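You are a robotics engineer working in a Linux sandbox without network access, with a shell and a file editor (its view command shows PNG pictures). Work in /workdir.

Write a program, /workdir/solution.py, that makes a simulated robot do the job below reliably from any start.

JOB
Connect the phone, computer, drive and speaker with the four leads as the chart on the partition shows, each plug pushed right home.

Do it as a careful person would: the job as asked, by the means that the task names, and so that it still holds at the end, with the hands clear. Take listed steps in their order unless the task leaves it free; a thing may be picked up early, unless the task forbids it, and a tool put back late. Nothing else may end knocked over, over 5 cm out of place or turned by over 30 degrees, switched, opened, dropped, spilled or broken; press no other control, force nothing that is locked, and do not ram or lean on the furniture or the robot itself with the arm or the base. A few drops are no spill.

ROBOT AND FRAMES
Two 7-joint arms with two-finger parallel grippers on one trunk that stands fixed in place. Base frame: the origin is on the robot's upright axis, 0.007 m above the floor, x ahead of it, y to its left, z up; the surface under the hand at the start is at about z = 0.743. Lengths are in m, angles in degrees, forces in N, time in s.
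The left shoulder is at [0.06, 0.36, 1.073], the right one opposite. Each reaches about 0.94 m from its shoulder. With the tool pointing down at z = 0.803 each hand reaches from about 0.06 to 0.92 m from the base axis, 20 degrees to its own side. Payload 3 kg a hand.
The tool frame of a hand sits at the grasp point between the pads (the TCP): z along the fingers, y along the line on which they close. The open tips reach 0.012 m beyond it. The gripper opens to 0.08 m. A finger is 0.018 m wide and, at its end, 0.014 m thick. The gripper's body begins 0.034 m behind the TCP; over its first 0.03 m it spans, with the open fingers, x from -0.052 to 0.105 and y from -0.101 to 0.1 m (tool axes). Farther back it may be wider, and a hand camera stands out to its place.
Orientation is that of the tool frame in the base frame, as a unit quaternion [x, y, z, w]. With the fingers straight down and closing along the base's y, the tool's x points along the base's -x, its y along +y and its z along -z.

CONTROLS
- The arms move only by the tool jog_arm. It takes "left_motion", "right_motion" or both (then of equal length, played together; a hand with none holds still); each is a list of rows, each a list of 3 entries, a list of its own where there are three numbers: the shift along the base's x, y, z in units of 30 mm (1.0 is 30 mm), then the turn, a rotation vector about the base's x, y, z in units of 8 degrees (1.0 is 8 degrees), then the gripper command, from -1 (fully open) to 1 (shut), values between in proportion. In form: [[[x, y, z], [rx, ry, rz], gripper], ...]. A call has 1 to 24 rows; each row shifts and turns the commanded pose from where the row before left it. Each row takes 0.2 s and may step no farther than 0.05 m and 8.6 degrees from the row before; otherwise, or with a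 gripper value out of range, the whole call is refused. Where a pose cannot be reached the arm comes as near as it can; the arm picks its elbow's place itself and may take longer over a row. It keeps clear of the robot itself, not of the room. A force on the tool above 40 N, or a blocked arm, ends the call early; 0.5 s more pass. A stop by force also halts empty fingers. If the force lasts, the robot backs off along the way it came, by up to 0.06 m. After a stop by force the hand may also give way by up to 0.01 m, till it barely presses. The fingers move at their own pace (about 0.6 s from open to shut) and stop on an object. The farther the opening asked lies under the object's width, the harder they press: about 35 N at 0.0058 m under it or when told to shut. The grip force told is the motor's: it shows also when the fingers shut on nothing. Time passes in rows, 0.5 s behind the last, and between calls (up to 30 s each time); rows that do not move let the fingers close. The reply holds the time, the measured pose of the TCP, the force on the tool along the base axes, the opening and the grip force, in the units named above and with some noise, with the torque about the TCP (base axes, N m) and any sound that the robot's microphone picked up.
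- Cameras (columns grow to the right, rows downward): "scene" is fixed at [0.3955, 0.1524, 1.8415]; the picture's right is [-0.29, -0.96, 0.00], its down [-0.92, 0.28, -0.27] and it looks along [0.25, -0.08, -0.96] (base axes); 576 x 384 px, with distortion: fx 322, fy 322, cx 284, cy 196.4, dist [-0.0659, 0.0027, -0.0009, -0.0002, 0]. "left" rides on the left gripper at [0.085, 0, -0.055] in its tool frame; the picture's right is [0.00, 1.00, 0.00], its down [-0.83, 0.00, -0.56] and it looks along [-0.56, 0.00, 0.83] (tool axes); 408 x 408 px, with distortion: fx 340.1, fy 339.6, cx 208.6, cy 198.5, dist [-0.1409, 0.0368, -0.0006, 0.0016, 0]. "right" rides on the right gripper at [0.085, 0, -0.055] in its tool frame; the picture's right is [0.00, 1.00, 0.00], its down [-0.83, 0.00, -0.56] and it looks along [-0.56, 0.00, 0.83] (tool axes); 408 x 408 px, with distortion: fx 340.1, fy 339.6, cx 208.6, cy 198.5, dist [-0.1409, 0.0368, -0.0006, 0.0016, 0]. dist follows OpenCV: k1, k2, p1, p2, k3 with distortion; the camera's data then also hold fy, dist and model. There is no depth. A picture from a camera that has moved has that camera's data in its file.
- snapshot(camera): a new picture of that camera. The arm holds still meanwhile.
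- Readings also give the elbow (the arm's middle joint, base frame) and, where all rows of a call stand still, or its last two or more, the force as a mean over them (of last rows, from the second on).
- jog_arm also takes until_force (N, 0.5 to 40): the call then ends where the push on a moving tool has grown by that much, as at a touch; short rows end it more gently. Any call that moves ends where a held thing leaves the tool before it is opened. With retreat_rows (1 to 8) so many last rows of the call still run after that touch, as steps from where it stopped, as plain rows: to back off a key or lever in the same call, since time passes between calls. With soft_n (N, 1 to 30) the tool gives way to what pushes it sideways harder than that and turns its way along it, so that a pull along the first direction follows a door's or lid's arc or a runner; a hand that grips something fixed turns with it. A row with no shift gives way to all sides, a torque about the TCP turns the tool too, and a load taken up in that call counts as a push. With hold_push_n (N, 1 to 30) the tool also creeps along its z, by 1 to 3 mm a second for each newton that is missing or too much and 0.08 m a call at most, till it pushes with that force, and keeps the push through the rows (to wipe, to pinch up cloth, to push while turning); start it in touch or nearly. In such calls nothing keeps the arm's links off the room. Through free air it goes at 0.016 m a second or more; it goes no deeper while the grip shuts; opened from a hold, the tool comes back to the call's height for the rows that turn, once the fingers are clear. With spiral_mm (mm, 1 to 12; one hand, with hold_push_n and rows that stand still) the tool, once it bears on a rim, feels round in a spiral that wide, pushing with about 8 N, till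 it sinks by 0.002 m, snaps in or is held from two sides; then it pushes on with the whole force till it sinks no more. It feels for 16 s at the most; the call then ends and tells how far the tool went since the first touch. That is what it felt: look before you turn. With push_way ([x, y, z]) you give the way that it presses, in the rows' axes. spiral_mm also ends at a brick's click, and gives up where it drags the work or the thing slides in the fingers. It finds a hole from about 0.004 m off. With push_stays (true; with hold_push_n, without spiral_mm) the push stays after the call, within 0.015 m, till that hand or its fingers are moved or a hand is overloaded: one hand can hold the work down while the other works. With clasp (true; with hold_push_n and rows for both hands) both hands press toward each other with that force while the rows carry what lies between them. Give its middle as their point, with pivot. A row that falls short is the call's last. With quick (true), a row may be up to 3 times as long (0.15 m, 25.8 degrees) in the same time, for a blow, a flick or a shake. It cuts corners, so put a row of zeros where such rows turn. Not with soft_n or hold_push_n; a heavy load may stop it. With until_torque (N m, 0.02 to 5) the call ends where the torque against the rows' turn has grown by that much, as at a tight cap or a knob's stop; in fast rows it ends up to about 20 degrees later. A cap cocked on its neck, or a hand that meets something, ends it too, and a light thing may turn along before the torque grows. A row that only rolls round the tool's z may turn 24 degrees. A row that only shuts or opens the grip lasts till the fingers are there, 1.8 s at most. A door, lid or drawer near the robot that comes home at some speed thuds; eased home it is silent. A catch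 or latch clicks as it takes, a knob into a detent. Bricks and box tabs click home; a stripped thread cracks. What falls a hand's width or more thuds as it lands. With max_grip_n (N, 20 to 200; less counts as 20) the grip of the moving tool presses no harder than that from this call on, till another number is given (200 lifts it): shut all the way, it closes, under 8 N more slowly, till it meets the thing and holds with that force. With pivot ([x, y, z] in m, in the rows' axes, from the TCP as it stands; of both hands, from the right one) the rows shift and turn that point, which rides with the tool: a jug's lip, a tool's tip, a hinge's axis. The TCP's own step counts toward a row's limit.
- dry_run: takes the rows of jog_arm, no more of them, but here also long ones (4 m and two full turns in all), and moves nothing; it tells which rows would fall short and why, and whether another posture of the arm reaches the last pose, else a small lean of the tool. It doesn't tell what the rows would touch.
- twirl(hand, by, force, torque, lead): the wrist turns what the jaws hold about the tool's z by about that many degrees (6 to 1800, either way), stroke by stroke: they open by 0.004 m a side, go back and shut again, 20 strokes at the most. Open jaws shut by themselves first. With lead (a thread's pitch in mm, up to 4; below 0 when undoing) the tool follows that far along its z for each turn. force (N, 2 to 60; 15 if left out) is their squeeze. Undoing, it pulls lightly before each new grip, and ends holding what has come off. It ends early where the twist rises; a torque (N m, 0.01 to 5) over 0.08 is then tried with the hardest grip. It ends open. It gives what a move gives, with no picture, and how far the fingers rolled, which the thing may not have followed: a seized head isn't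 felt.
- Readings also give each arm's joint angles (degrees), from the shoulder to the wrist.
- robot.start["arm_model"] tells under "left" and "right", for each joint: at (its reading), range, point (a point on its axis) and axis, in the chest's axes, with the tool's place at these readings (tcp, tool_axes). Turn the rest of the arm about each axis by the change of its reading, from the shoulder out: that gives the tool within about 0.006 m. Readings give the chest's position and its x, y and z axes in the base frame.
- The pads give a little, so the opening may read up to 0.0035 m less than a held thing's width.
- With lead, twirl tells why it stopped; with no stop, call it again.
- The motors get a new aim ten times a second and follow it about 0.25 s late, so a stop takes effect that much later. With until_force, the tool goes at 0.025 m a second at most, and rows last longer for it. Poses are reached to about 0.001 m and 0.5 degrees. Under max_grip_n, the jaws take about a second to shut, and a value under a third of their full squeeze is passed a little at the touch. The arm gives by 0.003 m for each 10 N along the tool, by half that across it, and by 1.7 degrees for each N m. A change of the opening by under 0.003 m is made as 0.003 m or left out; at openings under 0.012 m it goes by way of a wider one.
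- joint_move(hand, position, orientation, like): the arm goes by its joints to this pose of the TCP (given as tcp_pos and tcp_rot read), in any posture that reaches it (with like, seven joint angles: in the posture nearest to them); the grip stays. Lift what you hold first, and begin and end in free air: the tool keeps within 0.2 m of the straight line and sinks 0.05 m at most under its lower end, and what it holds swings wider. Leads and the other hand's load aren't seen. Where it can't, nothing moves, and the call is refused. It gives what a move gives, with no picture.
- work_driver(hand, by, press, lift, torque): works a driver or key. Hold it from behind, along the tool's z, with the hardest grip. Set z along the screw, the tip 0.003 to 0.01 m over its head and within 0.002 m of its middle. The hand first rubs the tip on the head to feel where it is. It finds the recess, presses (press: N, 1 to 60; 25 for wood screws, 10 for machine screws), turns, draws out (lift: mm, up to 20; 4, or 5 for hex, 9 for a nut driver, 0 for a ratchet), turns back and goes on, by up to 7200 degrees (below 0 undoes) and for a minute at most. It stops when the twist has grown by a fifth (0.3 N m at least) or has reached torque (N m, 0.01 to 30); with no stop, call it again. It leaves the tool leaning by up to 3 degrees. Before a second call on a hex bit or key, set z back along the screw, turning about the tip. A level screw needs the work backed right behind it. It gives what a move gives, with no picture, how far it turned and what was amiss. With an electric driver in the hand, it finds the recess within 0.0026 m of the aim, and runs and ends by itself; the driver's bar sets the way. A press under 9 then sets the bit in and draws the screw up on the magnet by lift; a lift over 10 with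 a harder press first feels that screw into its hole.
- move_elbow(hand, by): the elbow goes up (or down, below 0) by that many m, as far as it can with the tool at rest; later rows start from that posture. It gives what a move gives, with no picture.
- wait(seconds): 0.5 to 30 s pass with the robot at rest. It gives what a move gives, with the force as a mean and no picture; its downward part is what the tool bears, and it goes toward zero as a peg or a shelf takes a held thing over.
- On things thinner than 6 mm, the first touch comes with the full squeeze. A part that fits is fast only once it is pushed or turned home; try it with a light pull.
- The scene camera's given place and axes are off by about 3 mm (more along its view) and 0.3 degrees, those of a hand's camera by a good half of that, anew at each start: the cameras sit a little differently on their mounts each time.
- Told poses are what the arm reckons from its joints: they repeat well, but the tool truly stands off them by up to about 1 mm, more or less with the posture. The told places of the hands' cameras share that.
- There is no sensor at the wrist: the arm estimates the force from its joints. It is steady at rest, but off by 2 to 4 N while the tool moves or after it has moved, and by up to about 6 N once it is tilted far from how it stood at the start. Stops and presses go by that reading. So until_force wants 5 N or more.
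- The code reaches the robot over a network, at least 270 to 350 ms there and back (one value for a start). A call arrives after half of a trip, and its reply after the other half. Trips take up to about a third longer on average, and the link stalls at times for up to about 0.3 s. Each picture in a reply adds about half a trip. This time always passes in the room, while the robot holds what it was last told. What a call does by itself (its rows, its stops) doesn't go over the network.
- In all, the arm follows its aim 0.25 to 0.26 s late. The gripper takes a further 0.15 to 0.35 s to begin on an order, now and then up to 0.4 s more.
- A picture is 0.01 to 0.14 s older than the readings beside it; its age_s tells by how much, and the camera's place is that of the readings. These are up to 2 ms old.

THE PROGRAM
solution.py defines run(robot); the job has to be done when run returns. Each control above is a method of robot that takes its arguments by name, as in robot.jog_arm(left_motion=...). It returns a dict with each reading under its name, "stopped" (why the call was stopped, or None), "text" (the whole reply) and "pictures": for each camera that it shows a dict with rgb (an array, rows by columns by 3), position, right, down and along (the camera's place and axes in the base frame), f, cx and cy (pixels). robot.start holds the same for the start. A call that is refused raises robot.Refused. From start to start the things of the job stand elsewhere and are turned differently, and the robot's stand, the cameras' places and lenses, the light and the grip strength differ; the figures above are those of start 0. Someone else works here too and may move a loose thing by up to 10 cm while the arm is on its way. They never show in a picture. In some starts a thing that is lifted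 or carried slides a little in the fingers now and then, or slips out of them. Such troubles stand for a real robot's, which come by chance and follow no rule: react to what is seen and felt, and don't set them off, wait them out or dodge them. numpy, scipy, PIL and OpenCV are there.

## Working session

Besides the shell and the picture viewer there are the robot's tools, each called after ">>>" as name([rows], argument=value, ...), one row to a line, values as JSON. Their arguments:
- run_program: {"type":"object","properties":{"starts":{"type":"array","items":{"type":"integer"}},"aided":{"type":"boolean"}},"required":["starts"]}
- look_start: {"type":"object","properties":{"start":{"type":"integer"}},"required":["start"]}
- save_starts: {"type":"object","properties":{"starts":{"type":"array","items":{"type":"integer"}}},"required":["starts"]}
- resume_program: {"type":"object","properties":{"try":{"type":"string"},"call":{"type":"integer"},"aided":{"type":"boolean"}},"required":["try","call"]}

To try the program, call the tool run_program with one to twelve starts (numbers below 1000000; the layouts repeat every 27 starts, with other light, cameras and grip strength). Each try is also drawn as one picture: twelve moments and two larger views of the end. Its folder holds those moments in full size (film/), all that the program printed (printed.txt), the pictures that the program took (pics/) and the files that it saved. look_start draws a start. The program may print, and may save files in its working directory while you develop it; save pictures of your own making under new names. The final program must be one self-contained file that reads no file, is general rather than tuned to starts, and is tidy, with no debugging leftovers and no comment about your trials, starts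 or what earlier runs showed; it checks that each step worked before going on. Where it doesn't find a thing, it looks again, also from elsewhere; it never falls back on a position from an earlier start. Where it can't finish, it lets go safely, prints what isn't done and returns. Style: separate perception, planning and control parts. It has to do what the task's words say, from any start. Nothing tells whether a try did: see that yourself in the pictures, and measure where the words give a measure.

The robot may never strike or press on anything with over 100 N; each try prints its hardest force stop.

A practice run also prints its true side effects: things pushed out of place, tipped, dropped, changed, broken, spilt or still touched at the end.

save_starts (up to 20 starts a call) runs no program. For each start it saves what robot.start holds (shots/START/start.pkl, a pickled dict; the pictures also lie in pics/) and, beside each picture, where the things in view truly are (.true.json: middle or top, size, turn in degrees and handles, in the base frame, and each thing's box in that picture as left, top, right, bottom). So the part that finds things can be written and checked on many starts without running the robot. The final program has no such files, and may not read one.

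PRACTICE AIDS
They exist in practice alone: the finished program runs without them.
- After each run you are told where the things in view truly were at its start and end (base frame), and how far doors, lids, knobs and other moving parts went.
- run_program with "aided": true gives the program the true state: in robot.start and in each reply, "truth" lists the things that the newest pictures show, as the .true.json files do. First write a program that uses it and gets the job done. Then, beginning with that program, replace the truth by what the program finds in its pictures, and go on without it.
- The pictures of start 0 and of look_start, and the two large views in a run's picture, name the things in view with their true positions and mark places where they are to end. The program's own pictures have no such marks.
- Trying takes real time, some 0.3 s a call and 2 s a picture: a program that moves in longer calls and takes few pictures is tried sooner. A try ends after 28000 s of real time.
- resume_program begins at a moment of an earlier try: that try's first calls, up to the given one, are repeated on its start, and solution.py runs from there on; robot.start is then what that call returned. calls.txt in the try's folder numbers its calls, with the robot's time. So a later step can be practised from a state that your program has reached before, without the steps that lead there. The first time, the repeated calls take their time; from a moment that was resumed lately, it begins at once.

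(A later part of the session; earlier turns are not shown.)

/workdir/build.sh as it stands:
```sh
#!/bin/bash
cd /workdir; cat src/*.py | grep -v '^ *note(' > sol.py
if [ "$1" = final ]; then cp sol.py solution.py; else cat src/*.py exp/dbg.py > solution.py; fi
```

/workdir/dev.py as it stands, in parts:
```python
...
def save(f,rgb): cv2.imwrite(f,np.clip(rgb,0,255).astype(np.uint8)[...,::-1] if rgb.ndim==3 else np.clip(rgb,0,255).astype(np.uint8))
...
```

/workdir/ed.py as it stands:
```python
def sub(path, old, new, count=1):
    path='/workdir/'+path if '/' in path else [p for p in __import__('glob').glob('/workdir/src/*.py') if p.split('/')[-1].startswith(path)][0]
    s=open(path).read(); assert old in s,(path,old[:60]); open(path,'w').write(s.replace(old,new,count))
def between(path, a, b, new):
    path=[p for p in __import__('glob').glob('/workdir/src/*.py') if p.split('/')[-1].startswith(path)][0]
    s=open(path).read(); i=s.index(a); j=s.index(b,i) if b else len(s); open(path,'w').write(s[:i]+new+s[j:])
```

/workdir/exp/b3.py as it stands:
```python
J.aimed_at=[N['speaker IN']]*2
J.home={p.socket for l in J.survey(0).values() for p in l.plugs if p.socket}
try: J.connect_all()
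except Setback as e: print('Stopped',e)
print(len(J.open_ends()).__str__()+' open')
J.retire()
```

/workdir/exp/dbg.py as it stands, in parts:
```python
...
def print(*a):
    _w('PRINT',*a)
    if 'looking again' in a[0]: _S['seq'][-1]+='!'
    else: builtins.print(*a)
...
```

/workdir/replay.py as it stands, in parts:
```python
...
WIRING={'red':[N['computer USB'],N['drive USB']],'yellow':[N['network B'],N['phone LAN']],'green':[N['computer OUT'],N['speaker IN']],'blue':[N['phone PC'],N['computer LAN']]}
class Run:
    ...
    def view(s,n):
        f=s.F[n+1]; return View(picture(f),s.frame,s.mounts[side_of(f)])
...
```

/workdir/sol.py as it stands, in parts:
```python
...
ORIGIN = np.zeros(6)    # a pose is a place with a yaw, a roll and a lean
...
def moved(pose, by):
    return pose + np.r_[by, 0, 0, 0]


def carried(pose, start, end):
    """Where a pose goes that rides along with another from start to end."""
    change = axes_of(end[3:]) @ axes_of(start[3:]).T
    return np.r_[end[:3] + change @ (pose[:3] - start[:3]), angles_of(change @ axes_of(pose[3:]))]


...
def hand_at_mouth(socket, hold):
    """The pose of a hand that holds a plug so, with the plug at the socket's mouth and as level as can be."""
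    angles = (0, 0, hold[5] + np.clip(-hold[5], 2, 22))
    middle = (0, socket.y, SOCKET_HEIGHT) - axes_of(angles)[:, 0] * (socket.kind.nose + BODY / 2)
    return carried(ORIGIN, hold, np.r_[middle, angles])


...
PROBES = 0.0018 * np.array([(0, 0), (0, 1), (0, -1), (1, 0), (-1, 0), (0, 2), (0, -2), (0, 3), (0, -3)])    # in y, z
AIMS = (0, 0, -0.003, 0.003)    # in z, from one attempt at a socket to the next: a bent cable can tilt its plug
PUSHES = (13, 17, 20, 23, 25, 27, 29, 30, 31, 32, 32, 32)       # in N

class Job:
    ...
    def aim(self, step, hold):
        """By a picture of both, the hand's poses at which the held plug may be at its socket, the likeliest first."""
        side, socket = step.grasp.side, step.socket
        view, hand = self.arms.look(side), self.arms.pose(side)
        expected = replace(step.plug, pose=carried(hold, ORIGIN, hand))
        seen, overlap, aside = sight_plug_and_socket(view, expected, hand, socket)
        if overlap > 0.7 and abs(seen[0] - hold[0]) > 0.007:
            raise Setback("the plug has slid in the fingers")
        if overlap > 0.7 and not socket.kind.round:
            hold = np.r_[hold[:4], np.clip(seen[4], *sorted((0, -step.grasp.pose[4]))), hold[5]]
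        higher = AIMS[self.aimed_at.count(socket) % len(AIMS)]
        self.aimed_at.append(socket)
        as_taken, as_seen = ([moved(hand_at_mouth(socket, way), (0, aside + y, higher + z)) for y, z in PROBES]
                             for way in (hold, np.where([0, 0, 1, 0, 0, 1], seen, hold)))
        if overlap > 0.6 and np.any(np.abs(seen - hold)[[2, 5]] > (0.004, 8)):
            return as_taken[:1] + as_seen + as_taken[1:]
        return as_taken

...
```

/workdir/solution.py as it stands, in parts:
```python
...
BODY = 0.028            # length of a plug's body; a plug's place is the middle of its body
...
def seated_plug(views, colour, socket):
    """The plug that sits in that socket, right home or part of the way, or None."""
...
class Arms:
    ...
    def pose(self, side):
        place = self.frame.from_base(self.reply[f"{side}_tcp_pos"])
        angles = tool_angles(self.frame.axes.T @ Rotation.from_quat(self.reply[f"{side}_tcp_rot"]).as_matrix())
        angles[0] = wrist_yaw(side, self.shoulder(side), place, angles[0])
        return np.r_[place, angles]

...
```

>>> resume_program(try="044_start559", call=373, aided=true)

```text
start 559: the program ran to its end; ended at 1080 s after 120 calls; force stops 0; side effects: none; picture: runs/047_start559/film.png
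truly, at the start (base frame, m): yellow lead middle [0.518, 0.082, 0.756]; yellow plug middle [0.509, 0.27, 0.759], turned 19.0 degrees; yellow plug middle [0.528, -0.107, 0.759], turned -177.0 degrees; green lead middle [0.642, 0.143, 0.758]; green plug middle [0.638, 0.328, 0.758], turned -8.0 degrees; green plug middle [0.6, -0.021, 0.758], turned 128.0 degrees; blue lead middle [0.634, 0.152, 0.757]; blue plug middle [0.596, 0.336, 0.759], turned -3.0 degrees; blue plug middle [0.684, -0.033, 0.759], turned -178.0 degrees; red lead middle [0.658, 0.073, 0.755]; red plug middle [0.682, 0.262, 0.758], turned -7.0 degrees; red plug middle [0.633, -0.116, 0.758], turned 173.0 degrees; ink cartridge middle [0.627, -0.212, 0.787], turned -88.0 degrees; ink cartridge middle [0.625, -0.25, 0.787], turned 92.0 degrees; ink cartridge middle [0.629, -0.287, 0.787], turned -88.0 degrees; cartridge holder middle [0.627, -0.269, 0.762], turned -88.0 degrees
truly, at the end (base frame, m): yellow lead middle [0.607, 0.332, 0.766]; yellow plug middle [0.709, 0.369, 0.78], turned -88.0 degrees; yellow plug middle [0.712, 0.291, 0.78], turned -88.0 degrees; green lead middle [0.634, -0.083, 0.768]; green plug middle [0.721, 0.016, 0.78], turned -88.0 degrees; green plug middle [0.726, -0.143, 0.78], turned -88.0 degrees; blue lead middle [0.614, 0.173, 0.766]; blue plug middle [0.714, 0.221, 0.78], turned -89.0 degrees; blue plug middle [0.716, 0.135, 0.779], turned -88.0 degrees; red lead middle [0.623, 0.011, 0.766]; red plug middle [0.716, 0.094, 0.78], turned -88.0 degrees; red plug middle [0.721, -0.056, 0.78], turned -88.0 degrees; ink cartridge middle [0.627, -0.212, 0.787], turned -88.0 degrees; ink cartridge middle [0.625, -0.25, 0.787], turned 92.0 degrees; ink cartridge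 middle [0.629, -0.287, 0.787], turned -88.0 degrees; cartridge holder middle [0.627, -0.269, 0.762], turned -88.0 degrees
0 open
> G G real 189 cpu 14 elbow 0.38
```

```bash
cd /workdir && ./build.sh final && grep -v "tuck\|risen" runs/047_start559/log.txt | cut -c1-150 | head -50; awk 'length>120' solution.py | wc -l; grep -n "note(\|open(\|pickle\|imwrite" solution.py; python3 -c "import solution"; rm -rf src_048; cp -r src src_048
```

```text
#0 t=866 [3, 4] right green15 -> speaker IN grasp [-299. -223.   13.  -73.    0.   10.] risk 0.06 cost 2.25
  located [5, 6] [-297.6 -227.8    5.   -75.1    0.    -0. ] ERR [ 0.5 -0.5 -2. ] 0.7 tilt 81
  STOP 6 stopped in row 7 (right hand): the force on the tool changed by as much as was asked; the commanded pose now lies on the row's line, as far a
  down [ 0.9 -0.   0.2] True J [ 49.  22. -24. 151.  -6.  10. 105.] elbow -0.24
  socket  {'off': [0.0, -1.6, 0.8], 'match': 898.4}
  hold [7] [  1.2  -8.9 -10. ] seen [  6.1  -1.   -6.5  -7.1 -26. ] 0.41 w 0.0092 ERR [ 1.4 -0.3 -1.5] 2.1 tilt 81
  probe  {'depth': 1.6, 'mouth': [-158.8, 32.5], 'lean': 10.0, 'at': [-0.5, -0.1]} [-1.8  0.6  0.7]  True
  probe  {'depth': 1.5, 'mouth': [-158.8, 34.3], 'lean': 10.0, 'at': [-0.8, -0.4]} [-1.8  0.3  0.2]  True
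  probe  {'depth': 1.5, 'mouth': [-158.8, 30.7], 'lean': 10.0, 'at': [-0.4, -0.2]} [-1.8 -0.6  0. ]  True
  probe  {'depth': 1.4, 'mouth': [-157.0, 32.5], 'lean': 10.0, 'at': [0.1, -0.7]} [-0.6  0.1 -0.5]  True
  probe  {'depth': 1.3, 'mouth': [-160.6, 32.5], 'lean': 10.0, 'at': [-0.4, -0.8]} [-1.5  0.1  0.1]  True
  probe  {'depth': 2.4, 'mouth': [-158.8, 36.1], 'lean': 10.0, 'at': [0.0, 0.3]} [-0.2 -0.1  0.2]  True
  probe  {'depth': 1.4, 'mouth': [-158.8, 28.9], 'lean': 10.0, 'at': [0.1, -0.1]} [-1.5  0.7  0.2]  True
  probe  {'depth': 5.8, 'mouth': [-158.8, 37.9], 'lean': 10.0, 'at': [-0.0, -0.6]} [ 0.1  0.5 -1.4]  True
  push 9.8 [-15.3   1.4   0. ] 
  push 9.8 [-15.5   1.3   0.1] 
  push 9.7 [-22.8   0.5   1.8] 
  push 9.7 [-22.7   0.4   2.1] 
  push 9.4 [-24.9   0.6   1.1] 
  push 9.4 [-27.1   0.7   0.1] 
  push 9.4 [-29.9   0.4   0.9] 
  push 9.4 [-29.9   0.4   1. ] 
  push 9.4 [-30.1  -1.1  -0.2] 
  push 9.3 [-32.    0.6   0. ] 
  push 9.3 [-32.    0.4  -0.1] 
  push 9.3 [-32.9  -1.4   0.2] 
  eased 0.0 [-3.5 -0.6 -6. ] 
  push 20.5 [-12.9   0.9   1.8] 
  push 19.7 [-14.4   0.4   1.3] 
  push 19.0 [-18.3  -0.1   1.9] 
  push 15.4 [-15.1  -0.2  -0.1] 
  push 13.9 [-15.5   1.3   0.4] snap 
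  eased 0.0 [-5.7  0.5 -0.3] snap 
#1 t=996 [9, 10] right green15 -> computer OUT grasp [-291.   30.   13.  107.    0.   10.] risk 0.00 cost 1.20
  located [11, 12] [-291.9   34.8    5.   107.5    0.    -0. ] ERR [ 0.5 -0.8 -0. ] -0.7 tilt 90
  down [-0.3 -0.1  0.4] True J [ 20.  35.  22. 128. -11.  17. -60.] elbow -0.25
  socket  {'off': [0.0, -0.6, 0.5], 'match': 853.7}
  hold [13] [  1.5  -9.1 -10.1] seen [  1.7  -1.5  -7.3 -16.3 -19.1] 0.66 w 0.009 ERR [ 1.6  0.5 -0.5] -0.0 tilt 90
  probe  {'depth': 12.4, 'mouth': [1.6, 35.7], 'lean': 10.1, 'at': [-1.2, -0.3]} [ 0.8 -0.9 -1. ]  True
  push 1.1 [-9.9 -0.4  0.9] snap 
  eased 0.0 [-4.   1.1 -1.6] snap 
  inspect [15] {'name': 'network B', 'out': 0.0}
  inspect [15] {'name': 'phone LAN', 'out': 0.0}
  inspect [15] {'name': 'phone PC', 'out': 0.0}
  inspect [16] {'name': 'computer LAN', 'out': -0.4}
  inspect [16] {'name': 'computer USB', 'out': -0.1}
  inspect [16] {'name': 'computer OUT', 'out': -0.7}
  inspect [17] {'name': 'drive USB', 'out': -0.2}
  inspect [17] {'name': 'speaker IN', 'out': -0.3}
PRINT 0 open
0
```

```bash
cd /workdir && python3 - <<'E'
from ed import *
sub('f','''AIMS = (0, 0, -0.003, 0.003)    # in z, from one attempt at a socket to the next: a bent cable can tilt its plug
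''','''NOSE_DOWN = np.array([0, 0, 0.002, 0, 0, -9])                   # how a plug lies whose bent cable lifts its tail
''')
sub('f','''        higher = AIMS[self.aimed_at.count(socket) % len(AIMS)]
        self.aimed_at.append(socket)
        as_taken, as_seen = ([moved(hand_at_mouth(socket, way), (0, aside + y, higher + z)) for y, z in PROBES]
''','''        self.aimed_at.append(socket)
        if self.aimed_at.count(socket) % 3 == 0:        # a plug that jams again and again may have lain tilted
            hold = carried(NOSE_DOWN, ORIGIN, hold)
        as_taken, as_seen = ([moved(hand_at_mouth(socket, way), (0, aside + y, z)) for y, z in PROBES]
''')
E
python3 mkres2.py 044_start559 exp/b3.py
```

```text
(no output)
```

>>> resume_program(try="044_start559", call=373, aided=true)

```text
start 559: the program ran to its end; ended at 1017 s after 77 calls; force stops 0; side effects: none; picture: runs/048_start559/film.png
truly, at the start (base frame, m): yellow lead middle [0.518, 0.082, 0.756]; yellow plug middle [0.509, 0.27, 0.759], turned 19.0 degrees; yellow plug middle [0.528, -0.107, 0.759], turned -177.0 degrees; green lead middle [0.642, 0.143, 0.758]; green plug middle [0.638, 0.328, 0.758], turned -8.0 degrees; green plug middle [0.6, -0.021, 0.758], turned 128.0 degrees; blue lead middle [0.634, 0.152, 0.757]; blue plug middle [0.596, 0.336, 0.759], turned -3.0 degrees; blue plug middle [0.684, -0.033, 0.759], turned -178.0 degrees; red lead middle [0.658, 0.073, 0.755]; red plug middle [0.682, 0.262, 0.758], turned -7.0 degrees; red plug middle [0.633, -0.116, 0.758], turned 173.0 degrees; ink cartridge middle [0.627, -0.212, 0.787], turned -88.0 degrees; ink cartridge middle [0.625, -0.25, 0.787], turned 92.0 degrees; ink cartridge middle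 [0.629, -0.287, 0.787], turned -88.0 degrees; cartridge holder middle [0.627, -0.269, 0.762], turned -88.0 degrees
truly, at the end (base frame, m): yellow lead middle [0.607, 0.332, 0.766]; yellow plug middle [0.709, 0.369, 0.78], turned -88.0 degrees; yellow plug middle [0.712, 0.291, 0.78], turned -88.0 degrees; green lead middle [0.633, -0.083, 0.767]; green plug middle [0.72, 0.016, 0.779], turned -89.0 degrees; green plug middle [0.726, -0.143, 0.78], turned -88.0 degrees; blue lead middle [0.614, 0.173, 0.766]; blue plug middle [0.714, 0.221, 0.78], turned -89.0 degrees; blue plug middle [0.716, 0.135, 0.779], turned -88.0 degrees; red lead middle [0.623, 0.011, 0.766]; red plug middle [0.716, 0.094, 0.78], turned -88.0 degrees; red plug middle [0.721, -0.056, 0.78], turned -88.0 degrees; ink cartridge middle [0.627, -0.212, 0.787], turned -88.0 degrees; ink cartridge middle [0.625, -0.25, 0.787], turned 92.0 degrees; ink cartridge middle [0.629, -0.287, 0.787], turned -88.0 degrees; cartridge holder middle [0.627, -0.269, 0.762], turned -88.0 degrees
0 open
> G G real 137 cpu 14 elbow 0.38
```

```bash
cd /workdir && ./build.sh final && grep -v "tuck\|risen\|inspect" runs/048_start559/log.txt | cut -c1-150 | head -40; awk 'length>120' solution.py | wc -l; grep -n "note(\|open(\|pickle\|imwrite" solution.py; python3 -c "import solution"; rm -rf src_048; cp -r src src_048; diff <(cat src_044/*.py) <(cat src/*.py)
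```

```text
#0 t=866 [3, 4] right green15 -> speaker IN grasp [-299. -224.   13.  -73.    0.   10.] risk 0.06 cost 2.25
  located [5, 6] [-297.6 -227.5    5.   -75.2    0.    -0. ] ERR [ 0.3 -0.4 -2. ] 0.7 tilt 81
  STOP 6 stopped in row 8 (right hand): the force on the tool changed by as much as was asked; the commanded pose now lies on the row's line, as far a
  down [-0.4  0.8  0.2] True J [ 52.  22. -26. 152.  -2.  10. 102.] elbow -0.23
  socket  {'off': [0.0, -1.7, 0.2], 'match': 890.5}
  hold [7] [  1.3  -8.6 -10.1] seen [  1.3  -0.   -8.6   0.  -10.1] 0.00 w 0.0092 ERR [ 1.4 -0.7 -0.9] 1.7 tilt 84
  probe  {'depth': 8.5, 'mouth': [-158.8, 32.7], 'lean': 19.1, 'at': [0.1, -0.6]} [-2.3  0.7  0.8]  True
  push 7.0 [-12.5   2.2   1.9] 
  push 5.7 [-16.3   2.1   0.9] 
  push 5.2 [-19.8   2.    1.4] 
  push 4.4 [-19.3   0.5   0.5] 
  push 2.6 [-19.5   0.9   0.6] 
  push 1.0 [-21.1   1.3  -0.2] snap 
  eased 0.0 [-4.   1.8 -5.3] snap 
#1 t=936 [9, 10] right green15 -> computer OUT grasp [-291.   31.   13.  108.    0.   10.] risk 0.00 cost 1.20
  located [11, 12] [-291.7   35.3    5.   107.7    0.    -0. ] ERR [ 0.9 -1.1 -0. ] -0.4 tilt 90
  down [ 0.3 -0.6  0.6] True J [ 20.  35.  22. 128. -10.  17. -62.] elbow -0.25
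  socket  {'off': [0.0, -0.4, 0.5], 'match': 853.7}
  hold [13] [  2.1  -9.5 -10.3] seen [  2.5  -0.8  -9.6  -1.2 -11.8] 0.76 w 0.0089 ERR [ 0.7  0.4 -0. ] -0.0 tilt 92
  probe  {'depth': 13.2, 'mouth': [0.8, 35.9], 'lean': 10.3, 'at': [-0.6, -0.9]} [-1.9 -0.6 -0.4]  True
  push 2.0 [-11.5   1.3   0.8] snap 
  eased 0.0 [-2.8  2.2 -1.7] snap 
PRINT 0 open
0
698c698,699
<         if overlap > best_overlap and -socket.kind.nose < x < 0.006 and abs(y) < 0.004 and abs(yaw) < 12:
---
>         squint = 0.003 + 0.013 * norm(home.pose[:3] - view.place)
>         if overlap > best_overlap and -socket.kind.nose < x < squint and abs(y) < squint and abs(yaw) < 12:
702a704,708
> def in_doubt(plug, sockets):
>     """Whether a plug that seems to lie loose is seen where one in those sockets would be."""
>     return not plug.socket and any(norm(plug.pose[:2] - (0, socket.y)) < 0.016 for socket in sockets)
> 
> 
1419a1426
> NOSE_DOWN = np.array([0, 0, 0.002, 0, 0, -9])                   # how a plug lies whose bent cable lifts its tail
1430a1438
>         self.aimed_at = []      # the sockets to which a plug was brought, once for each time
1517c1525
<                 if lead:
---
>                 if lead and (last or not any(in_doubt(plug, sockets) for plug in lead.plugs)):
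1678a1687,1689
>         self.aimed_at.append(socket)
>         if self.aimed_at.count(socket) % 3 == 0:        # a plug that jams again and again may have lain tilted
>             hold = carried(NOSE_DOWN, ORIGIN, hold)
```

>>> run_program(starts=[567,577,578,579,810,812,815,818,819,827,829,833], aided=false)

```text
start 567: the program ran to its end; ended at 872 s after 377 calls; force stops 0; side effects: none; picture: runs/049_start567/film.png
truly, at the start (base frame, m): yellow lead middle [0.59, 0.187, 0.748]; yellow plug middle [0.522, 0.367, 0.749], turned 19.0 degrees; yellow plug middle [0.648, 0.004, 0.749], turned -167.0 degrees; green lead middle [0.513, 0.021, 0.746]; green plug middle [0.524, 0.213, 0.748], turned -6.0 degrees; green plug middle [0.465, -0.163, 0.748], turned 159.0 degrees; blue lead middle [0.606, 0.128, 0.748]; blue plug middle [0.64, 0.31, 0.749], turned 19.0 degrees; blue plug middle [0.572, -0.059, 0.749], turned 178.0 degrees; red lead middle [0.614, 0.031, 0.746]; red plug middle [0.622, 0.221, 0.748], turned -1.0 degrees; red plug middle [0.608, -0.159, 0.748], turned -179.0 degrees; ink cartridge middle [0.587, -0.222, 0.774], turned -87.0 degrees; ink cartridge middle [0.586, -0.256, 0.774], turned 93.0 degrees; ink cartridge middle [0.59, -0.29, 0.774], turned -87.0 degrees; cartridge holder middle [0.588, -0.273, 0.752], turned -87.0 degrees
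truly, at the end (base frame, m): yellow lead middle [0.557, 0.319, 0.757]; yellow plug middle [0.659, 0.366, 0.77], turned -87.0 degrees; yellow plug middle [0.662, 0.288, 0.771], turned -87.0 degrees; green lead middle [0.581, -0.071, 0.758]; green plug middle [0.676, 0.012, 0.77], turned -87.0 degrees; green plug middle [0.684, -0.146, 0.77], turned -87.0 degrees; blue lead middle [0.568, 0.172, 0.761]; blue plug middle [0.666, 0.218, 0.77], turned -87.0 degrees; blue plug middle [0.67, 0.132, 0.77], turned -87.0 degrees; red lead middle [0.578, 0.008, 0.754]; red plug middle [0.67, 0.091, 0.77], turned -88.0 degrees; red plug middle [0.678, -0.059, 0.77], turned -87.0 degrees; ink cartridge middle [0.587, -0.222, 0.774], turned -87.0 degrees; ink cartridge middle [0.586, -0.256, 0.774], turned 93.0 degrees; ink cartridge middle [0.59, -0.29, 0.774], turned -87.0 degrees; cartridge holder middle [0.588, -0.273, 0.752], turned -87.0 degrees
blue lead: the fingers didn't get a proper hold; looking again

start 577: the program ran to its end; ended at 1007 s after 442 calls; force stops 1, the hardest at 40 N; side effects: none; picture: runs/049_start577/film.png
truly, at the start (base frame, m): yellow lead middle [0.611, 0.09, 0.755]; yellow plug middle [0.599, 0.272, 0.758], turned 21.0 degrees; yellow plug middle [0.647, -0.096, 0.757], turned -165.0 degrees; green lead middle [0.492, 0.014, 0.754]; green plug middle [0.502, 0.202, 0.756], turned -29.0 degrees; green plug middle [0.51, -0.178, 0.756], turned -173.0 degrees; blue lead middle [0.585, -0.03, 0.755]; blue plug middle [0.611, 0.16, 0.757], turned -3.0 degrees; blue plug middle [0.531, -0.213, 0.757], turned 150.0 degrees; red lead middle [0.639, -0.014, 0.753]; red plug middle [0.654, 0.176, 0.756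], turned -5.0 degrees; red plug middle [0.624, -0.204, 0.756], turned 175.0 degrees; ink cartridge middle [0.551, -0.309, 0.783], turned -96.0 degrees; ink cartridge middle [0.545, -0.343, 0.783], turned 84.0 degrees; ink cartridge middle [0.545, -0.378, 0.783], turned -96.0 degrees; ink cartridge middle [0.539, -0.412, 0.783], turned 84.0 degrees
truly, at the end (base frame, m): yellow lead middle [0.604, 0.241, 0.763]; yellow plug middle [0.708, 0.261, 0.778], turned -95.0 degrees; yellow plug middle [0.7, 0.184, 0.777], turned -96.0 degrees; green lead middle [0.567, -0.163, 0.765]; green plug middle [0.674, -0.091, 0.777], turned -95.0 degrees; green plug middle [0.658, -0.249, 0.778], turned -95.0 degrees; blue lead middle [0.589, 0.08, 0.765]; blue plug middle [0.694, 0.114, 0.778], turned -96.0 degrees; blue plug middle [0.684, 0.029, 0.778], turned -96.0 degrees; red lead middle [0.576, -0.086, 0.764]; red plug middle [0.679, -0.013, 0.777], turned -96.0 degrees; red plug middle [0.665, -0.163, 0.778], turned -94.0 degrees; ink cartridge middle [0.551, -0.309, 0.783], turned -96.0 degrees; ink cartridge middle [0.545, -0.343, 0.783], turned 84.0 degrees; ink cartridge middle [0.545, -0.378, 0.783], turned -96.0 degrees; ink cartridge middle [0.539, -0.412, 0.783], turned 84.0 degrees
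truly, parts that move: printer cover turns from 0 (shut) to 125 (open) degrees: 123 at the start, 123 to 123 on the way, 123 at the end

start 578: the program ran to its end; ended at 1155 s after 491 calls; force stops 0; side effects: none; picture: runs/049_start578/film.png
truly, at the start (base frame, m): yellow lead middle [0.586, 0.164, 0.756]; yellow plug middle [0.567, 0.351, 0.758], turned 22.0 degrees; yellow plug middle [0.527, -0.011, 0.758], turned 133.0 degrees; green lead middle [0.615, 0.078, 0.754]; green plug middle [0.547, 0.247, 0.757], turned -14.0 degrees; green plug middle [0.648, -0.096, 0.757], turned 151.0 degrees; blue lead middle [0.668, 0.225, 0.755]; blue plug middle [0.668, 0.413, 0.758], turned -12.0 degrees; blue plug middle [0.709, 0.039, 0.758], turned -172.0 degrees; red lead middle [0.698, 0.129, 0.754]; red plug middle [0.694, 0.317, 0.757], turned -11.0 degrees; red plug middle [0.711, -0.06, 0.757], turned -166.0 degrees; ink cartridge middle [0.68, -0.197, 0.782], turned -84.0 degrees; ink cartridge middle [0.681, -0.231, 0.782], turned 96.0 degrees; ink cartridge middle [0.687, -0.264, 0.782], turned -84.0 degrees; ink cartridge middle [0.688, -0.297, 0.782], turned 96.0 degrees
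truly, at the end (base frame, m): yellow lead middle [0.623, 0.339, 0.765]; yellow plug middle [0.721, 0.395, 0.779], turned -84.0 degrees; yellow plug middle [0.728, 0.317, 0.778], turned -84.0 degrees; green lead middle [0.667, -0.036, 0.769]; green plug middle [0.756, 0.043, 0.778], turned 96.0 degrees; green plug middle [0.773, -0.115, 0.779], turned 96.0 degrees; blue lead middle [0.64, 0.193, 0.765]; blue plug middle [0.735, 0.248, 0.779], turned -84.0 degrees; blue plug middle [0.745, 0.162, 0.779], turned -84.0 degrees; red lead middle [0.659, 0.029, 0.766]; red plug middle [0.747, 0.12, 0.779], turned -85.0 degrees; red plug middle [0.762, -0.029, 0.779], turned -83.0 degrees; ink cartridge middle [0.68, -0.197, 0.782], turned -84.0 degrees; ink cartridge middle [0.681, -0.231, 0.782], turned 96.0 degrees; ink cartridge middle [0.687, -0.264, 0.782], turned -84.0 degrees; ink cartridge middle [0.688, -0.297, 0.782], turned 96.0 degrees

start 579: the program ran to its end; ended at 928 s after 404 calls; force stops 0; side effects: none; picture: runs/049_start579/film.png
truly, at the start (base frame, m): yellow lead middle [0.416, 0.057, 0.746]; yellow plug middle [0.507, 0.211, 0.749], turned -52.0 degrees; yellow plug middle [0.409, -0.126, 0.749], turned 172.0 degrees; green lead middle [0.526, -0.019, 0.746]; green plug middle [0.503, 0.172, 0.748], turned 16.0 degrees; green plug middle [0.556, -0.209, 0.748], turned -163.0 degrees; blue lead middle [0.585, 0.065, 0.746]; blue plug middle [0.608, 0.256, 0.749], turned -10.0 degrees; blue plug middle [0.554, -0.125, 0.749], turned 170.0 degrees; red lead middle [0.597, 0.078, 0.749]; red plug middle [0.661, 0.254, 0.748], turned -28.0 degrees; red plug middle [0.606, -0.1, 0.749], turned -154.0 degrees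; ink cartridge middle [0.543, -0.295, 0.779], turned -93.0 degrees; ink cartridge middle [0.537, -0.333, 0.779], turned 87.0 degrees; ink cartridge middle [0.538, -0.371, 0.779], turned -93.0 degrees; cartridge holder middle [0.538, -0.352, 0.753], turned -93.0 degrees
truly, at the end (base frame, m): yellow lead middle [0.572, 0.235, 0.756]; yellow plug middle [0.678, 0.276, 0.77], turned -94.0 degrees; yellow plug middle [0.673, 0.198, 0.77], turned -93.0 degrees; green lead middle [0.554, -0.144, 0.757]; green plug middle [0.657, -0.078, 0.77], turned -94.0 degrees; green plug middle [0.647, -0.237, 0.77], turned -93.0 degrees; blue lead middle [0.563, 0.091, 0.757]; blue plug middle [0.669, 0.128, 0.77], turned -95.0 degrees; blue plug middle [0.663, 0.042, 0.771], turned -94.0 degrees; red lead middle [0.56, -0.078, 0.757]; red plug middle [0.659, 0.001, 0.771], turned -95.0 degrees; red plug middle [0.65, -0.149, 0.77], turned -93.0 degrees; ink cartridge middle [0.543, -0.295, 0.779], turned -93.0 degrees; ink cartridge middle [0.537, -0.333, 0.779], turned 87.0 degrees; ink cartridge middle [0.538, -0.371, 0.779], turned -93.0 degrees; cartridge holder middle [0.538, -0.352, 0.753], turned -93.0 degrees
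truly, parts that move: printer cover turns from 0 (shut) to 125 (open) degrees: 123.2 at the start, 123.2 to 123.2 on the way, 123.2 at the end

start 810: the program ran to its end; ended at 1303 s after 538 calls; force stops 0; side effects: none; picture: runs/049_start810/film.png
truly, at the start (base frame, m): yellow lead middle [0.59, 0.187, 0.748]; yellow plug middle [0.522, 0.367, 0.749], turned 19.0 degrees; yellow plug middle [0.648, 0.004, 0.749], turned -167.0 degrees; green lead middle [0.513, 0.021, 0.746]; green plug middle [0.524, 0.213, 0.748], turned -6.0 degrees; green plug middle [0.465, -0.163, 0.748], turned 159.0 degrees; blue lead middle [0.606, 0.128, 0.748]; blue plug middle [0.64, 0.31, 0.749], turned 19.0 degrees; blue plug middle [0.572, -0.059, 0.749], turned 178.0 degrees; red lead middle [0.614, 0.031, 0.746]; red plug middle [0.622, 0.221, 0.748], turned -1.0 degrees; red plug middle [0.608, -0.159, 0.748], turned -179.0 degrees; ink cartridge middle [0.587, -0.222, 0.774], turned -87.0 degrees; ink cartridge middle [0.586, -0.256, 0.774], turned 93.0 degrees; ink cartridge middle [0.59, -0.29, 0.774], turned -87.0 degrees; cartridge holder middle [0.588, -0.273, 0.752], turned -87.0 degrees
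truly, at the end (base frame, m): yellow lead middle [0.559, 0.328, 0.758]; yellow plug middle [0.659, 0.367, 0.77], turned -89.0 degrees; yellow plug middle [0.663, 0.288, 0.77], turned -87.0 degrees; green lead middle [0.581, -0.067, 0.758]; green plug middle [0.676, 0.013, 0.77], turned -87.0 degrees; green plug middle [0.684, -0.146, 0.77], turned -87.0 degrees; blue lead middle [0.568, 0.183, 0.76]; blue plug middle [0.666, 0.219, 0.77], turned -88.0 degrees; blue plug middle [0.67, 0.133, 0.77], turned -88.0 degrees; red lead middle [0.578, 0.003, 0.756]; red plug middle [0.671, 0.091, 0.77], turned -87.0 degrees; red plug middle [0.678, -0.059, 0.77], turned -86.0 degrees; ink cartridge middle [0.587, -0.222, 0.774], turned -87.0 degrees; ink cartridge middle [0.586, -0.256, 0.774], turned 93.0 degrees; ink cartridge middle [0.59, -0.29, 0.774], turned -87.0 degrees; cartridge holder middle [0.588, -0.273, 0.752], turned -87.0 degrees

start 812: the program ran to its end; ended at 1226 s after 560 calls; force stops 0; side effects: none; picture: runs/049_start812/film.png
truly, at the start (base frame, m): yellow lead middle [0.548, -0.012, 0.746]; yellow plug middle [0.548, 0.17, 0.749], turned 15.0 degrees; yellow plug middle [0.476, -0.172, 0.749], turned 167.0 degrees; green lead middle [0.589, -0.011, 0.746]; green plug middle [0.639, 0.171, 0.748], turned -26.0 degrees; green plug middle [0.529, -0.186, 0.748], turned 146.0 degrees; blue lead middle [0.662, 0.102, 0.746]; blue plug middle [0.691, 0.292, 0.749], turned -10.0 degrees; blue plug middle [0.636, -0.089, 0.749], turned 173.0 degrees; red lead middle [0.706, 0.045, 0.746]; red plug middle [0.71, 0.229, 0.748], turned 2.0 degrees; red plug middle [0.648, -0.133, 0.748], turned 153.0 degrees;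 ink cartridge middle [0.613, -0.268, 0.778], turned -95.0 degrees; ink cartridge middle [0.606, -0.306, 0.778], turned 85.0 degrees; ink cartridge middle [0.606, -0.345, 0.778], turned -95.0 degrees; ink cartridge middle [0.6, -0.383, 0.778], turned 85.0 degrees
truly, at the end (base frame, m): yellow lead middle [0.66, 0.286, 0.758]; yellow plug middle [0.762, 0.299, 0.77], turned -96.0 degrees; yellow plug middle [0.756, 0.221, 0.77], turned -95.0 degrees; green lead middle [0.629, -0.118, 0.757]; green plug middle [0.732, -0.054, 0.77], turned -95.0 degrees; green plug middle [0.719, -0.213, 0.77], turned -95.0 degrees; blue lead middle [0.644, 0.122, 0.76]; blue plug middle [0.75, 0.151, 0.77], turned 85.0 degrees; blue plug middle [0.742, 0.065, 0.77], turned 86.0 degrees; red lead middle [0.633, -0.048, 0.757]; red plug middle [0.736, 0.024, 0.77], turned -95.0 degrees; red plug middle [0.724, -0.125, 0.769], turned -96.0 degrees; ink cartridge middle [0.613, -0.268, 0.778], turned -95.0 degrees; ink cartridge middle [0.606, -0.306, 0.778], turned 85.0 degrees; ink cartridge middle [0.606, -0.345, 0.778], turned -95.0 degrees; ink cartridge middle [0.6, -0.383, 0.778], turned 85.0 degrees
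truly, parts that move: printer cover turns from 0 (shut) to 125 (open) degrees: 120 at the start, 120 to 120 on the way, 120 at the end; end desk cable flap turns from 0 (shut) to 95 (open) degrees: -0 at the start, -0 to -0 on the way, -0 at the end
blue lead: the plug lay on its side; looking again

start 815: the program ran to its end; ended at 807 s after 362 calls; force stops 0; side effects: none; picture: runs/049_start815/film.png
truly, at the start (base frame, m): yellow lead middle [0.404, -0.003, 0.748]; yellow plug middle [0.49, 0.139, 0.751], turned -63.0 degrees; yellow plug middle [0.446, -0.175, 0.751], turned -152.0 degrees; green lead middle [0.617, 0.116, 0.748]; green plug middle [0.628, 0.307, 0.75], turned 3.0 degrees; green plug middle [0.558, -0.062, 0.75], turned 148.0 degrees; blue lead middle [0.523, 0.092, 0.748]; blue plug middle [0.599, 0.267, 0.751], turned -26.0 degrees; blue plug middle [0.511, -0.092, 0.751], turned -166.0 degrees; red lead middle [0.64, -0.007, 0.748]; red plug middle [0.672, 0.178, 0.75], turned -13.0 degrees; red plug middle [0.642, -0.19, 0.75], turned 179.0 degrees; ink cartridge middle [0.567, -0.286, 0.78], turned -93.0 degrees; ink cartridge middle [0.561, -0.324, 0.78], turned 87.0 degrees; ink cartridge middle [0.562, -0.363, 0.78], turned -93.0 degrees; cartridge holder middle [0.562, -0.343, 0.755], turned -93.0 degrees
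truly, at the end (base frame, m): yellow lead middle [0.594, 0.254, 0.759]; yellow plug middle [0.7, 0.285, 0.772], turned -94.0 degrees; yellow plug middle [0.695, 0.207, 0.772], turned -94.0 degrees; green lead middle [0.577, -0.137, 0.76]; green plug middle [0.68, -0.069, 0.772], turned -93.0 degrees; green plug middle [0.671, -0.227, 0.772], turned -93.0 degrees; blue lead middle [0.587, 0.101, 0.759]; blue plug middle [0.691, 0.137, 0.772], turned -93.0 degrees; blue plug middle [0.686, 0.052, 0.772], turned -94.0 degrees; red lead middle [0.583, -0.072, 0.759]; red plug middle [0.682, 0.01, 0.773], turned -94.0 degrees; red plug middle [0.673, -0.141, 0.772], turned -92.0 degrees; ink cartridge middle [0.567, -0.286, 0.78], turned -93.0 degrees; ink cartridge middle [0.561, -0.324, 0.78], turned 87.0 degrees; ink cartridge middle [0.562, -0.363, 0.78], turned -93.0 degrees; cartridge holder middle [0.562, -0.343, 0.755], turned -93.0 degrees
truly, parts that move: printer cover turns from 0 (shut) to 125 (open) degrees: 120 at the start, 120 to 120 on the way, 120 at the end

start 818: the program ran to its end; ended at 920 s after 389 calls; force stops 0; side effects: none; picture: runs/049_start818/film.png
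truly, at the start (base frame, m): yellow lead middle [0.649, 0.097, 0.749]; yellow plug middle [0.675, 0.285, 0.753], turned -16.0 degrees; yellow plug middle [0.632, -0.094, 0.755], turned -178.0 degrees; green lead middle [0.465, -0.038, 0.749]; green plug middle [0.515, 0.143, 0.752], turned -24.0 degrees; green plug middle [0.503, -0.215, 0.752], turned -141.0 degrees; blue lead middle [0.529, 0.163, 0.749]; blue plug middle [0.543, 0.351, 0.753], turned 8.0 degrees; blue plug middle [0.544, -0.006, 0.753], turned -129.0 degrees; red lead middle [0.614, -0.003, 0.75]; red plug middle [0.597, 0.185, 0.751], turned 5.0 degrees; red plug middle [0.651, -0.182, 0.753], turned -171.0 degrees; ink cartridge middle [0.547, -0.284, 0.778], turned -94.0 degrees; ink cartridge middle [0.541, -0.319, 0.778], turned 86.0 degrees; ink cartridge middle [0.542, -0.354, 0.778], turned -94.0 degrees; cartridge holder middle [0.542, -0.337, 0.755], turned -94.0 degrees
truly, at the end (base frame, m): yellow lead middle [0.58, 0.253, 0.76]; yellow plug middle [0.687, 0.29, 0.773], turned -95.0 degrees; yellow plug middle [0.681, 0.212, 0.774], turned -94.0 degrees; green lead middle [0.56, -0.131, 0.76]; green plug middle [0.663, -0.063, 0.773], turned -94.0 degrees; green plug middle [0.651, -0.222, 0.773], turned -94.0 degrees; blue lead middle [0.573, 0.117, 0.761]; blue plug middle [0.677, 0.143, 0.773], turned -94.0 degrees; blue plug middle [0.67, 0.056, 0.773], turned -94.0 degrees; red lead middle [0.57, -0.076, 0.761]; red plug middle [0.666, 0.015, 0.774], turned -94.0 degrees; red plug middle [0.656, -0.135, 0.773], turned -93.0 degrees; ink cartridge middle [0.547, -0.284, 0.778], turned -94.0 degrees; ink cartridge middle [0.541, -0.319, 0.778], turned 86.0 degrees;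 ink cartridge middle [0.542, -0.354, 0.778], turned -94.0 degrees; cartridge holder middle [0.542, -0.337, 0.755], turned -94.0 degrees
truly, parts that move: printer cover turns from 0 (shut) to 125 (open) degrees: 106 at the start, 106 to 106 on the way, 106 at the end; end desk cable flap turns from 0 (shut) to 95 (open) degrees: 7.8 at the start, 7.8 to 7.8 on the way, 7.8 at the end
yellow lead: the fingers didn't get down; looking again

start 819: the program ran to its end; ended at 1025 s after 426 calls; force stops 0; side effects: none; picture: runs/049_start819/film.png
truly, at the start (base frame, m): yellow lead middle [0.669, 0.155, 0.753]; yellow plug middle [0.697, 0.338, 0.757], turned -24.0 degrees; yellow plug middle [0.571, 0.028, 0.757], turned 102.0 degrees; green lead middle [0.721, -0.072, 0.754]; green plug middle [0.73, 0.119, 0.756], turned -10.0 degrees; green plug middle [0.683, -0.244, 0.756], turned 121.0 degrees; blue lead middle [0.712, 0.165, 0.756]; blue plug middle [0.753, 0.35, 0.757], turned -6.0 degrees; blue plug middle [0.646, -0.013, 0.757], turned 166.0 degrees; red lead middle [0.721, 0.037, 0.755]; red plug middle [0.699, 0.224, 0.756], turned -1.0 degrees; red plug middle [0.744, -0.144, 0.755], turned 171.0 degrees; ink cartridge middle [0.633, -0.278, 0.785], turned -94.0 degrees; ink cartridge middle [0.627, -0.315, 0.785], turned 86.0 degrees; ink cartridge middle [0.628, -0.353, 0.785], turned -94.0 degrees; cartridge holder middle [0.628, -0.334, 0.76], turned -94.0 degrees
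truly, at the end (base frame, m): yellow lead middle [0.672, 0.253, 0.764]; yellow plug middle [0.779, 0.291, 0.777], turned -95.0 degrees; yellow plug middle [0.773, 0.213, 0.778], turned -95.0 degrees; green lead middle [0.648, -0.132, 0.764]; green plug middle [0.752, -0.062, 0.777], turned -94.0 degrees; green plug middle [0.739, -0.22, 0.777], turned -95.0 degrees; blue lead middle [0.662, 0.104, 0.766]; blue plug middle [0.767, 0.143, 0.778], turned -95.0 degrees; blue plug middle [0.76, 0.057, 0.778], turned -93.0 degrees; red lead middle [0.654, -0.06, 0.765]; red plug middle [0.755, 0.016, 0.777], turned -94.0 degrees; red plug middle [0.744, -0.134, 0.777], turned -94.0 degrees; ink cartridge middle [0.633, -0.278, 0.785], turned -94.0 degrees; ink cartridge middle [0.627, -0.315, 0.785], turned 86.0 degrees; ink cartridge middle [0.628, -0.353, 0.785], turned -94.0 degrees; cartridge holder middle [0.628, -0.334, 0.76], turned -94.0 degrees

start 827: the program ran to its end; ended at 1249 s after 556 calls; force stops 0; side effects: none; picture: runs/049_start827/film.png
truly, at the start (base frame, m): yellow lead middle [0.554, 0.066, 0.759]; yellow plug middle [0.609, 0.247, 0.762], turned -6.0 degrees; yellow plug middle [0.476, -0.109, 0.762], turned 168.0 degrees; green lead middle [0.65, 0.023, 0.759]; green plug middle [0.693, 0.211, 0.761], turned -9.0 degrees; green plug middle [0.613, -0.166, 0.761], turned 161.0 degrees; blue lead middle [0.764, 0.14, 0.76]; blue plug middle [0.702, 0.317, 0.762], turned 31.0 degrees; blue plug middle [0.757, -0.047, 0.762], turned 163.0 degrees; red lead middle [0.697, -0.02, 0.758]; red plug middle [0.736, 0.165, 0.761], turned -3.0 degrees; red plug middle [0.651, -0.203, 0.761], turned 170.0 degrees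; ink cartridge middle [0.667, -0.287, 0.787], turned -91.0 degrees; ink cartridge middle [0.663, -0.321, 0.787], turned 89.0 degrees; ink cartridge middle [0.665, -0.355, 0.787], turned -91.0 degrees; cartridge holder middle [0.664, -0.338, 0.764], turned -91.0 degrees
truly, at the end (base frame, m): yellow lead middle [0.677, 0.259, 0.769]; yellow plug middle [0.779, 0.216, 0.783], turned -91.0 degrees; green lead middle [0.672, -0.137, 0.773]; green plug middle [0.773, -0.059, 0.783], turned 88.0 degrees; green plug middle [0.769, -0.218, 0.783], turned 88.0 degrees; blue lead middle [0.677, 0.116, 0.776]; blue plug middle [0.778, 0.147, 0.783], turned 88.0 degrees; blue plug middle [0.775, 0.061, 0.783], turned 88.0 degrees; red lead middle [0.675, -0.058, 0.769]; red plug middle [0.773, 0.019, 0.783], turned -91.0 degrees; red plug middle [0.77, -0.131, 0.783], turned -91.0 degrees; ink cartridge middle [0.667, -0.287, 0.787], turned -91.0 degrees; ink cartridge middle [0.663, -0.321, 0.787], turned 89.0 degrees; ink cartridge middle [0.665, -0.355, 0.787], turned -91.0 degrees; cartridge holder middle [0.664, -0.338, 0.764], turned -91.0 degrees; ink cartridge middle [0.661, -0.389, 0.787], turned 89.0 degrees
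blue lead: the fingers didn't get down; looking again

start 829: the program ran to its end; ended at 1153 s after 484 calls; force stops 0; side effects: none; picture: runs/049_start829/film.png
truly, at the start (base frame, m): yellow lead middle [0.518, 0.082, 0.756]; yellow plug middle [0.509, 0.27, 0.759], turned 19.0 degrees; yellow plug middle [0.528, -0.107, 0.759], turned -177.0 degrees; green lead middle [0.642, 0.143, 0.758]; green plug middle [0.638, 0.328, 0.758], turned -8.0 degrees; green plug middle [0.6, -0.021, 0.758], turned 128.0 degrees; blue lead middle [0.634, 0.152, 0.757]; blue plug middle [0.596, 0.336, 0.759], turned -3.0 degrees; blue plug middle [0.684, -0.033, 0.759], turned -178.0 degrees; red lead middle [0.658, 0.073, 0.755]; red plug middle [0.682, 0.262, 0.758], turned -7.0 degrees; red plug middle [0.633, -0.116, 0.758], turned 173.0 degrees; ink cartridge middle [0.627, -0.212, 0.787], turned -88.0 degrees; ink cartridge middle [0.625, -0.25, 0.787], turned 92.0 degrees; ink cartridge middle [0.629, -0.287, 0.787], turned -88.0 degrees; cartridge holder middle [0.627, -0.269, 0.762], turned -88.0 degrees
truly, at the end (base frame, m): yellow lead middle [0.606, 0.331, 0.766]; yellow plug middle [0.709, 0.369, 0.78], turned -88.0 degrees; yellow plug middle [0.711, 0.291, 0.78], turned -89.0 degrees; green lead middle [0.635, -0.084, 0.769]; green plug middle [0.721, 0.015, 0.78], turned -88.0 degrees; green plug middle [0.725, -0.143, 0.78], turned -88.0 degrees; blue lead middle [0.614, 0.175, 0.767]; blue plug middle [0.714, 0.222, 0.78], turned -89.0 degrees; blue plug middle [0.717, 0.136, 0.78], turned -89.0 degrees; red lead middle [0.621, 0.013, 0.766]; red plug middle [0.716, 0.094, 0.78], turned -89.0 degrees; red plug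 middle [0.72, -0.057, 0.779], turned -87.0 degrees; ink cartridge middle [0.627, -0.212, 0.787], turned -88.0 degrees; ink cartridge middle [0.625, -0.25, 0.787], turned 92.0 degrees; ink cartridge middle [0.629, -0.287, 0.787], turned -88.0 degrees; cartridge holder middle [0.627, -0.269, 0.762], turned -88.0 degrees

start 833: the program ran to its end; ended at 930 s after 411 calls; force stops 0; side effects: none; picture: runs/049_start833/film.png
truly, at the start (base frame, m): yellow lead middle [0.53, 0.108, 0.757]; yellow plug middle [0.575, 0.294, 0.76], turned -26.0 degrees; yellow plug middle [0.501, -0.078, 0.76], turned -167.0 degrees; green lead middle [0.553, 0.0, 0.757]; green plug middle [0.599, 0.187, 0.759], turned -14.0 degrees; green plug middle [0.507, -0.188, 0.759], turned 166.0 degrees; blue lead middle [0.672, 0.071, 0.758]; blue plug middle [0.68, 0.26, 0.76], turned 8.0 degrees; blue plug middle [0.678, -0.111, 0.76], turned -165.0 degrees; red lead middle [0.647, -0.032, 0.758]; red plug middle [0.725, 0.135, 0.759], turned 1.0 degrees; red plug middle [0.599, -0.212, 0.759], turned 175.0 degrees; ink cartridge middle [0.602, -0.303, 0.785], turned -96.0 degrees; ink cartridge middle [0.596, -0.336, 0.785], turned 84.0 degrees; ink cartridge middle [0.595, -0.369, 0.785], turned -96.0 degrees; cartridge holder middle [0.595, -0.352, 0.762], turned -96.0 degrees
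truly, at the end (base frame, m): yellow lead middle [0.652, 0.244, 0.767]; yellow plug middle [0.759, 0.27, 0.781], turned -96.0 degrees; yellow plug middle [0.751, 0.192, 0.781], turned -96.0 degrees; green lead middle [0.619, -0.148, 0.768]; green plug middle [0.724, -0.083, 0.781], turned -96.0 degrees; green plug middle [0.709, -0.241, 0.781], turned -96.0 degrees; blue lead middle [0.642, 0.093, 0.77]; blue plug middle [0.745, 0.123, 0.781], turned -96.0 degrees; blue plug middle [0.735, 0.037, 0.781], turned -96.0 degrees; red lead middle [0.628, -0.065, 0.769]; red plug middle [0.73, -0.005, 0.782], turned -95.0 degrees; red plug middle [0.716, -0.154, 0.781], turned -96.0 degrees; ink cartridge middle [0.602, -0.303, 0.785], turned -96.0 degrees; ink cartridge middle [0.596, -0.336, 0.785], turned 84.0 degrees; ink cartridge middle [0.595, -0.369, 0.785], turned -96.0 degrees; cartridge holder middle [0.595, -0.352, 0.762], turned -96.0 degrees
```

```bash
cd /workdir && cat > chk2.py <<'E'
from replay import *
from PIL import Image, ImageDraw
n=np.nan
D={567:[(.659,.366),(.662,.288),(.666,.218),(.67,.132),(.67,.091),(.676,.012),(.678,-.059),(.684,-.146)],
577:[(.708,.261),(.7,.184),(.694,.114),(.684,.029),(.679,-.013),(.674,-.091),(.665,-.163),(.658,-.249)],
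578:[(.721,.395),(.728,.317),(.735,.248),(.745,.162),(.747,.12),(.756,.043),(.762,-.029),(.773,-.115)],
579:[(.678,.276),(.673,.198),(.669,.128),(.663,.042),(.659,.001),(.657,-.078),(.65,-.149),(.647,-.237)],
810:[(.659,.367),(.663,.288),(.666,.219),(.67,.133),(.671,.091),(.676,.013),(.678,-.059),(.684,-.146)],
812:[(.762,.299),(.756,.221),(.75,.151),(.742,.065),(.736,.024),(.732,-.054),(.724,-.125),(.719,-.213)],
815:[(.7,.285),(.695,.207),(.691,.137),(.686,.052),(.682,.01),(.68,-.069),(.673,-.141),(.671,-.227)],
818:[(.687,.29),(.681,.212),(.677,.143),(.67,.056),(.666,.015),(.663,-.063),(.656,-.135),(.651,-.222)],
819:[(.779,.291),(.773,.213),(.767,.143),(.76,.057),(.755,.016),(.752,-.062),(.744,-.134),(.739,-.22)],
827:[(n,n),(.779,.216),(.778,.147),(.775,.061),(.773,.019),(.773,-.059),(.77,-.131),(.769,-.218)],
829:[(.709,.369),(.711,.291),(.714,.222),(.717,.136),(.716,.094),(.721,.015),(.72,-.057),(.725,-.143)],
833:[(.759,.27),(.751,.192),(.745,.123),(.735,.037),(.73,-.005),(.724,-.083),(.716,-.154),(.709,-.241)]}
Y=np.array([.354,.276,.206,.120,.078,0,-.072,-.158]); nose=np.array([13,13,13,13,9,14,9,14])/1000
M=Image.new('RGB',(1500,6*150))
for i,(k,p) in enumerate(D.items()):
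    p=np.array(p); ok=np.isfinite(p[:,0]); p=p[ok]; m=np.c_[nose/2,Y][ok]; a=p-p.mean(0); b=m-m.mean(0)
    t=np.arctan2((b[:,0]*a[:,1]-b[:,1]*a[:,0]).sum(),(a*b).sum()); r=(a@np.array([[np.cos(t),-np.sin(t)],[np.sin(t),np.cos(t)]])-b)*1000
    R=Run(f'049_start{k}'); V=[R.view(len(R.F)-2-j) for j in (2,1,0)]
    out=[seated_plug(V,c,s) for c in WIRING for s in WIRING[c]]
    print(k,'true off the line: max %.1f mm;'%abs(r[:,0]).max(),'seen seated',sum(map(bool,out)),'largest gap %.1f mm'%max(-1000*(o.pose[0]+BODY/2) for o in out if o))
    for j,f in enumerate(R.F[:-4:-1]):
        im=Image.open(f).convert('RGB').crop((0,40,408,285)).resize((248,148)); ImageDraw.Draw(im).text((3,3),str(k),fill=(255,255,255)); M.paste(im,(756*(i%2)+248*j,150*(i//2)))
M.save('tmp/end_049.png')
E
python3 chk2.py; cmp solution.py runs/049_start833/solution.py && echo same file; grep -n "#" solution.py | grep -iE "trial|earlier run|debug|todo|start [0-9]"
```

```text
567 true off the line: max 0.6 mm; seen seated 8 largest gap 1.1 mm
577 true off the line: max 1.1 mm; seen seated 8 largest gap 1.5 mm
578 true off the line: max 0.9 mm; seen seated 8 largest gap 1.3 mm
579 true off the line: max 0.6 mm; seen seated 8 largest gap 0.8 mm
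810 true off the line: max 0.7 mm; seen seated 8 largest gap 1.3 mm
812 true off the line: max 0.6 mm; seen seated 8 largest gap 1.3 mm
815 true off the line: max 0.4 mm; seen seated 8 largest gap 1.2 mm
818 true off the line: max 0.7 mm; seen seated 8 largest gap 1.6 mm
819 true off the line: max 0.5 mm; seen seated 8 largest gap 0.4 mm
827 true off the line: max 0.9 mm; seen seated 8 largest gap 1.2 mm
829 true off the line: max 0.6 mm; seen seated 8 largest gap 0.9 mm
833 true off the line: max 0.9 mm; seen seated 8 largest gap 1.4 mm
same file
```

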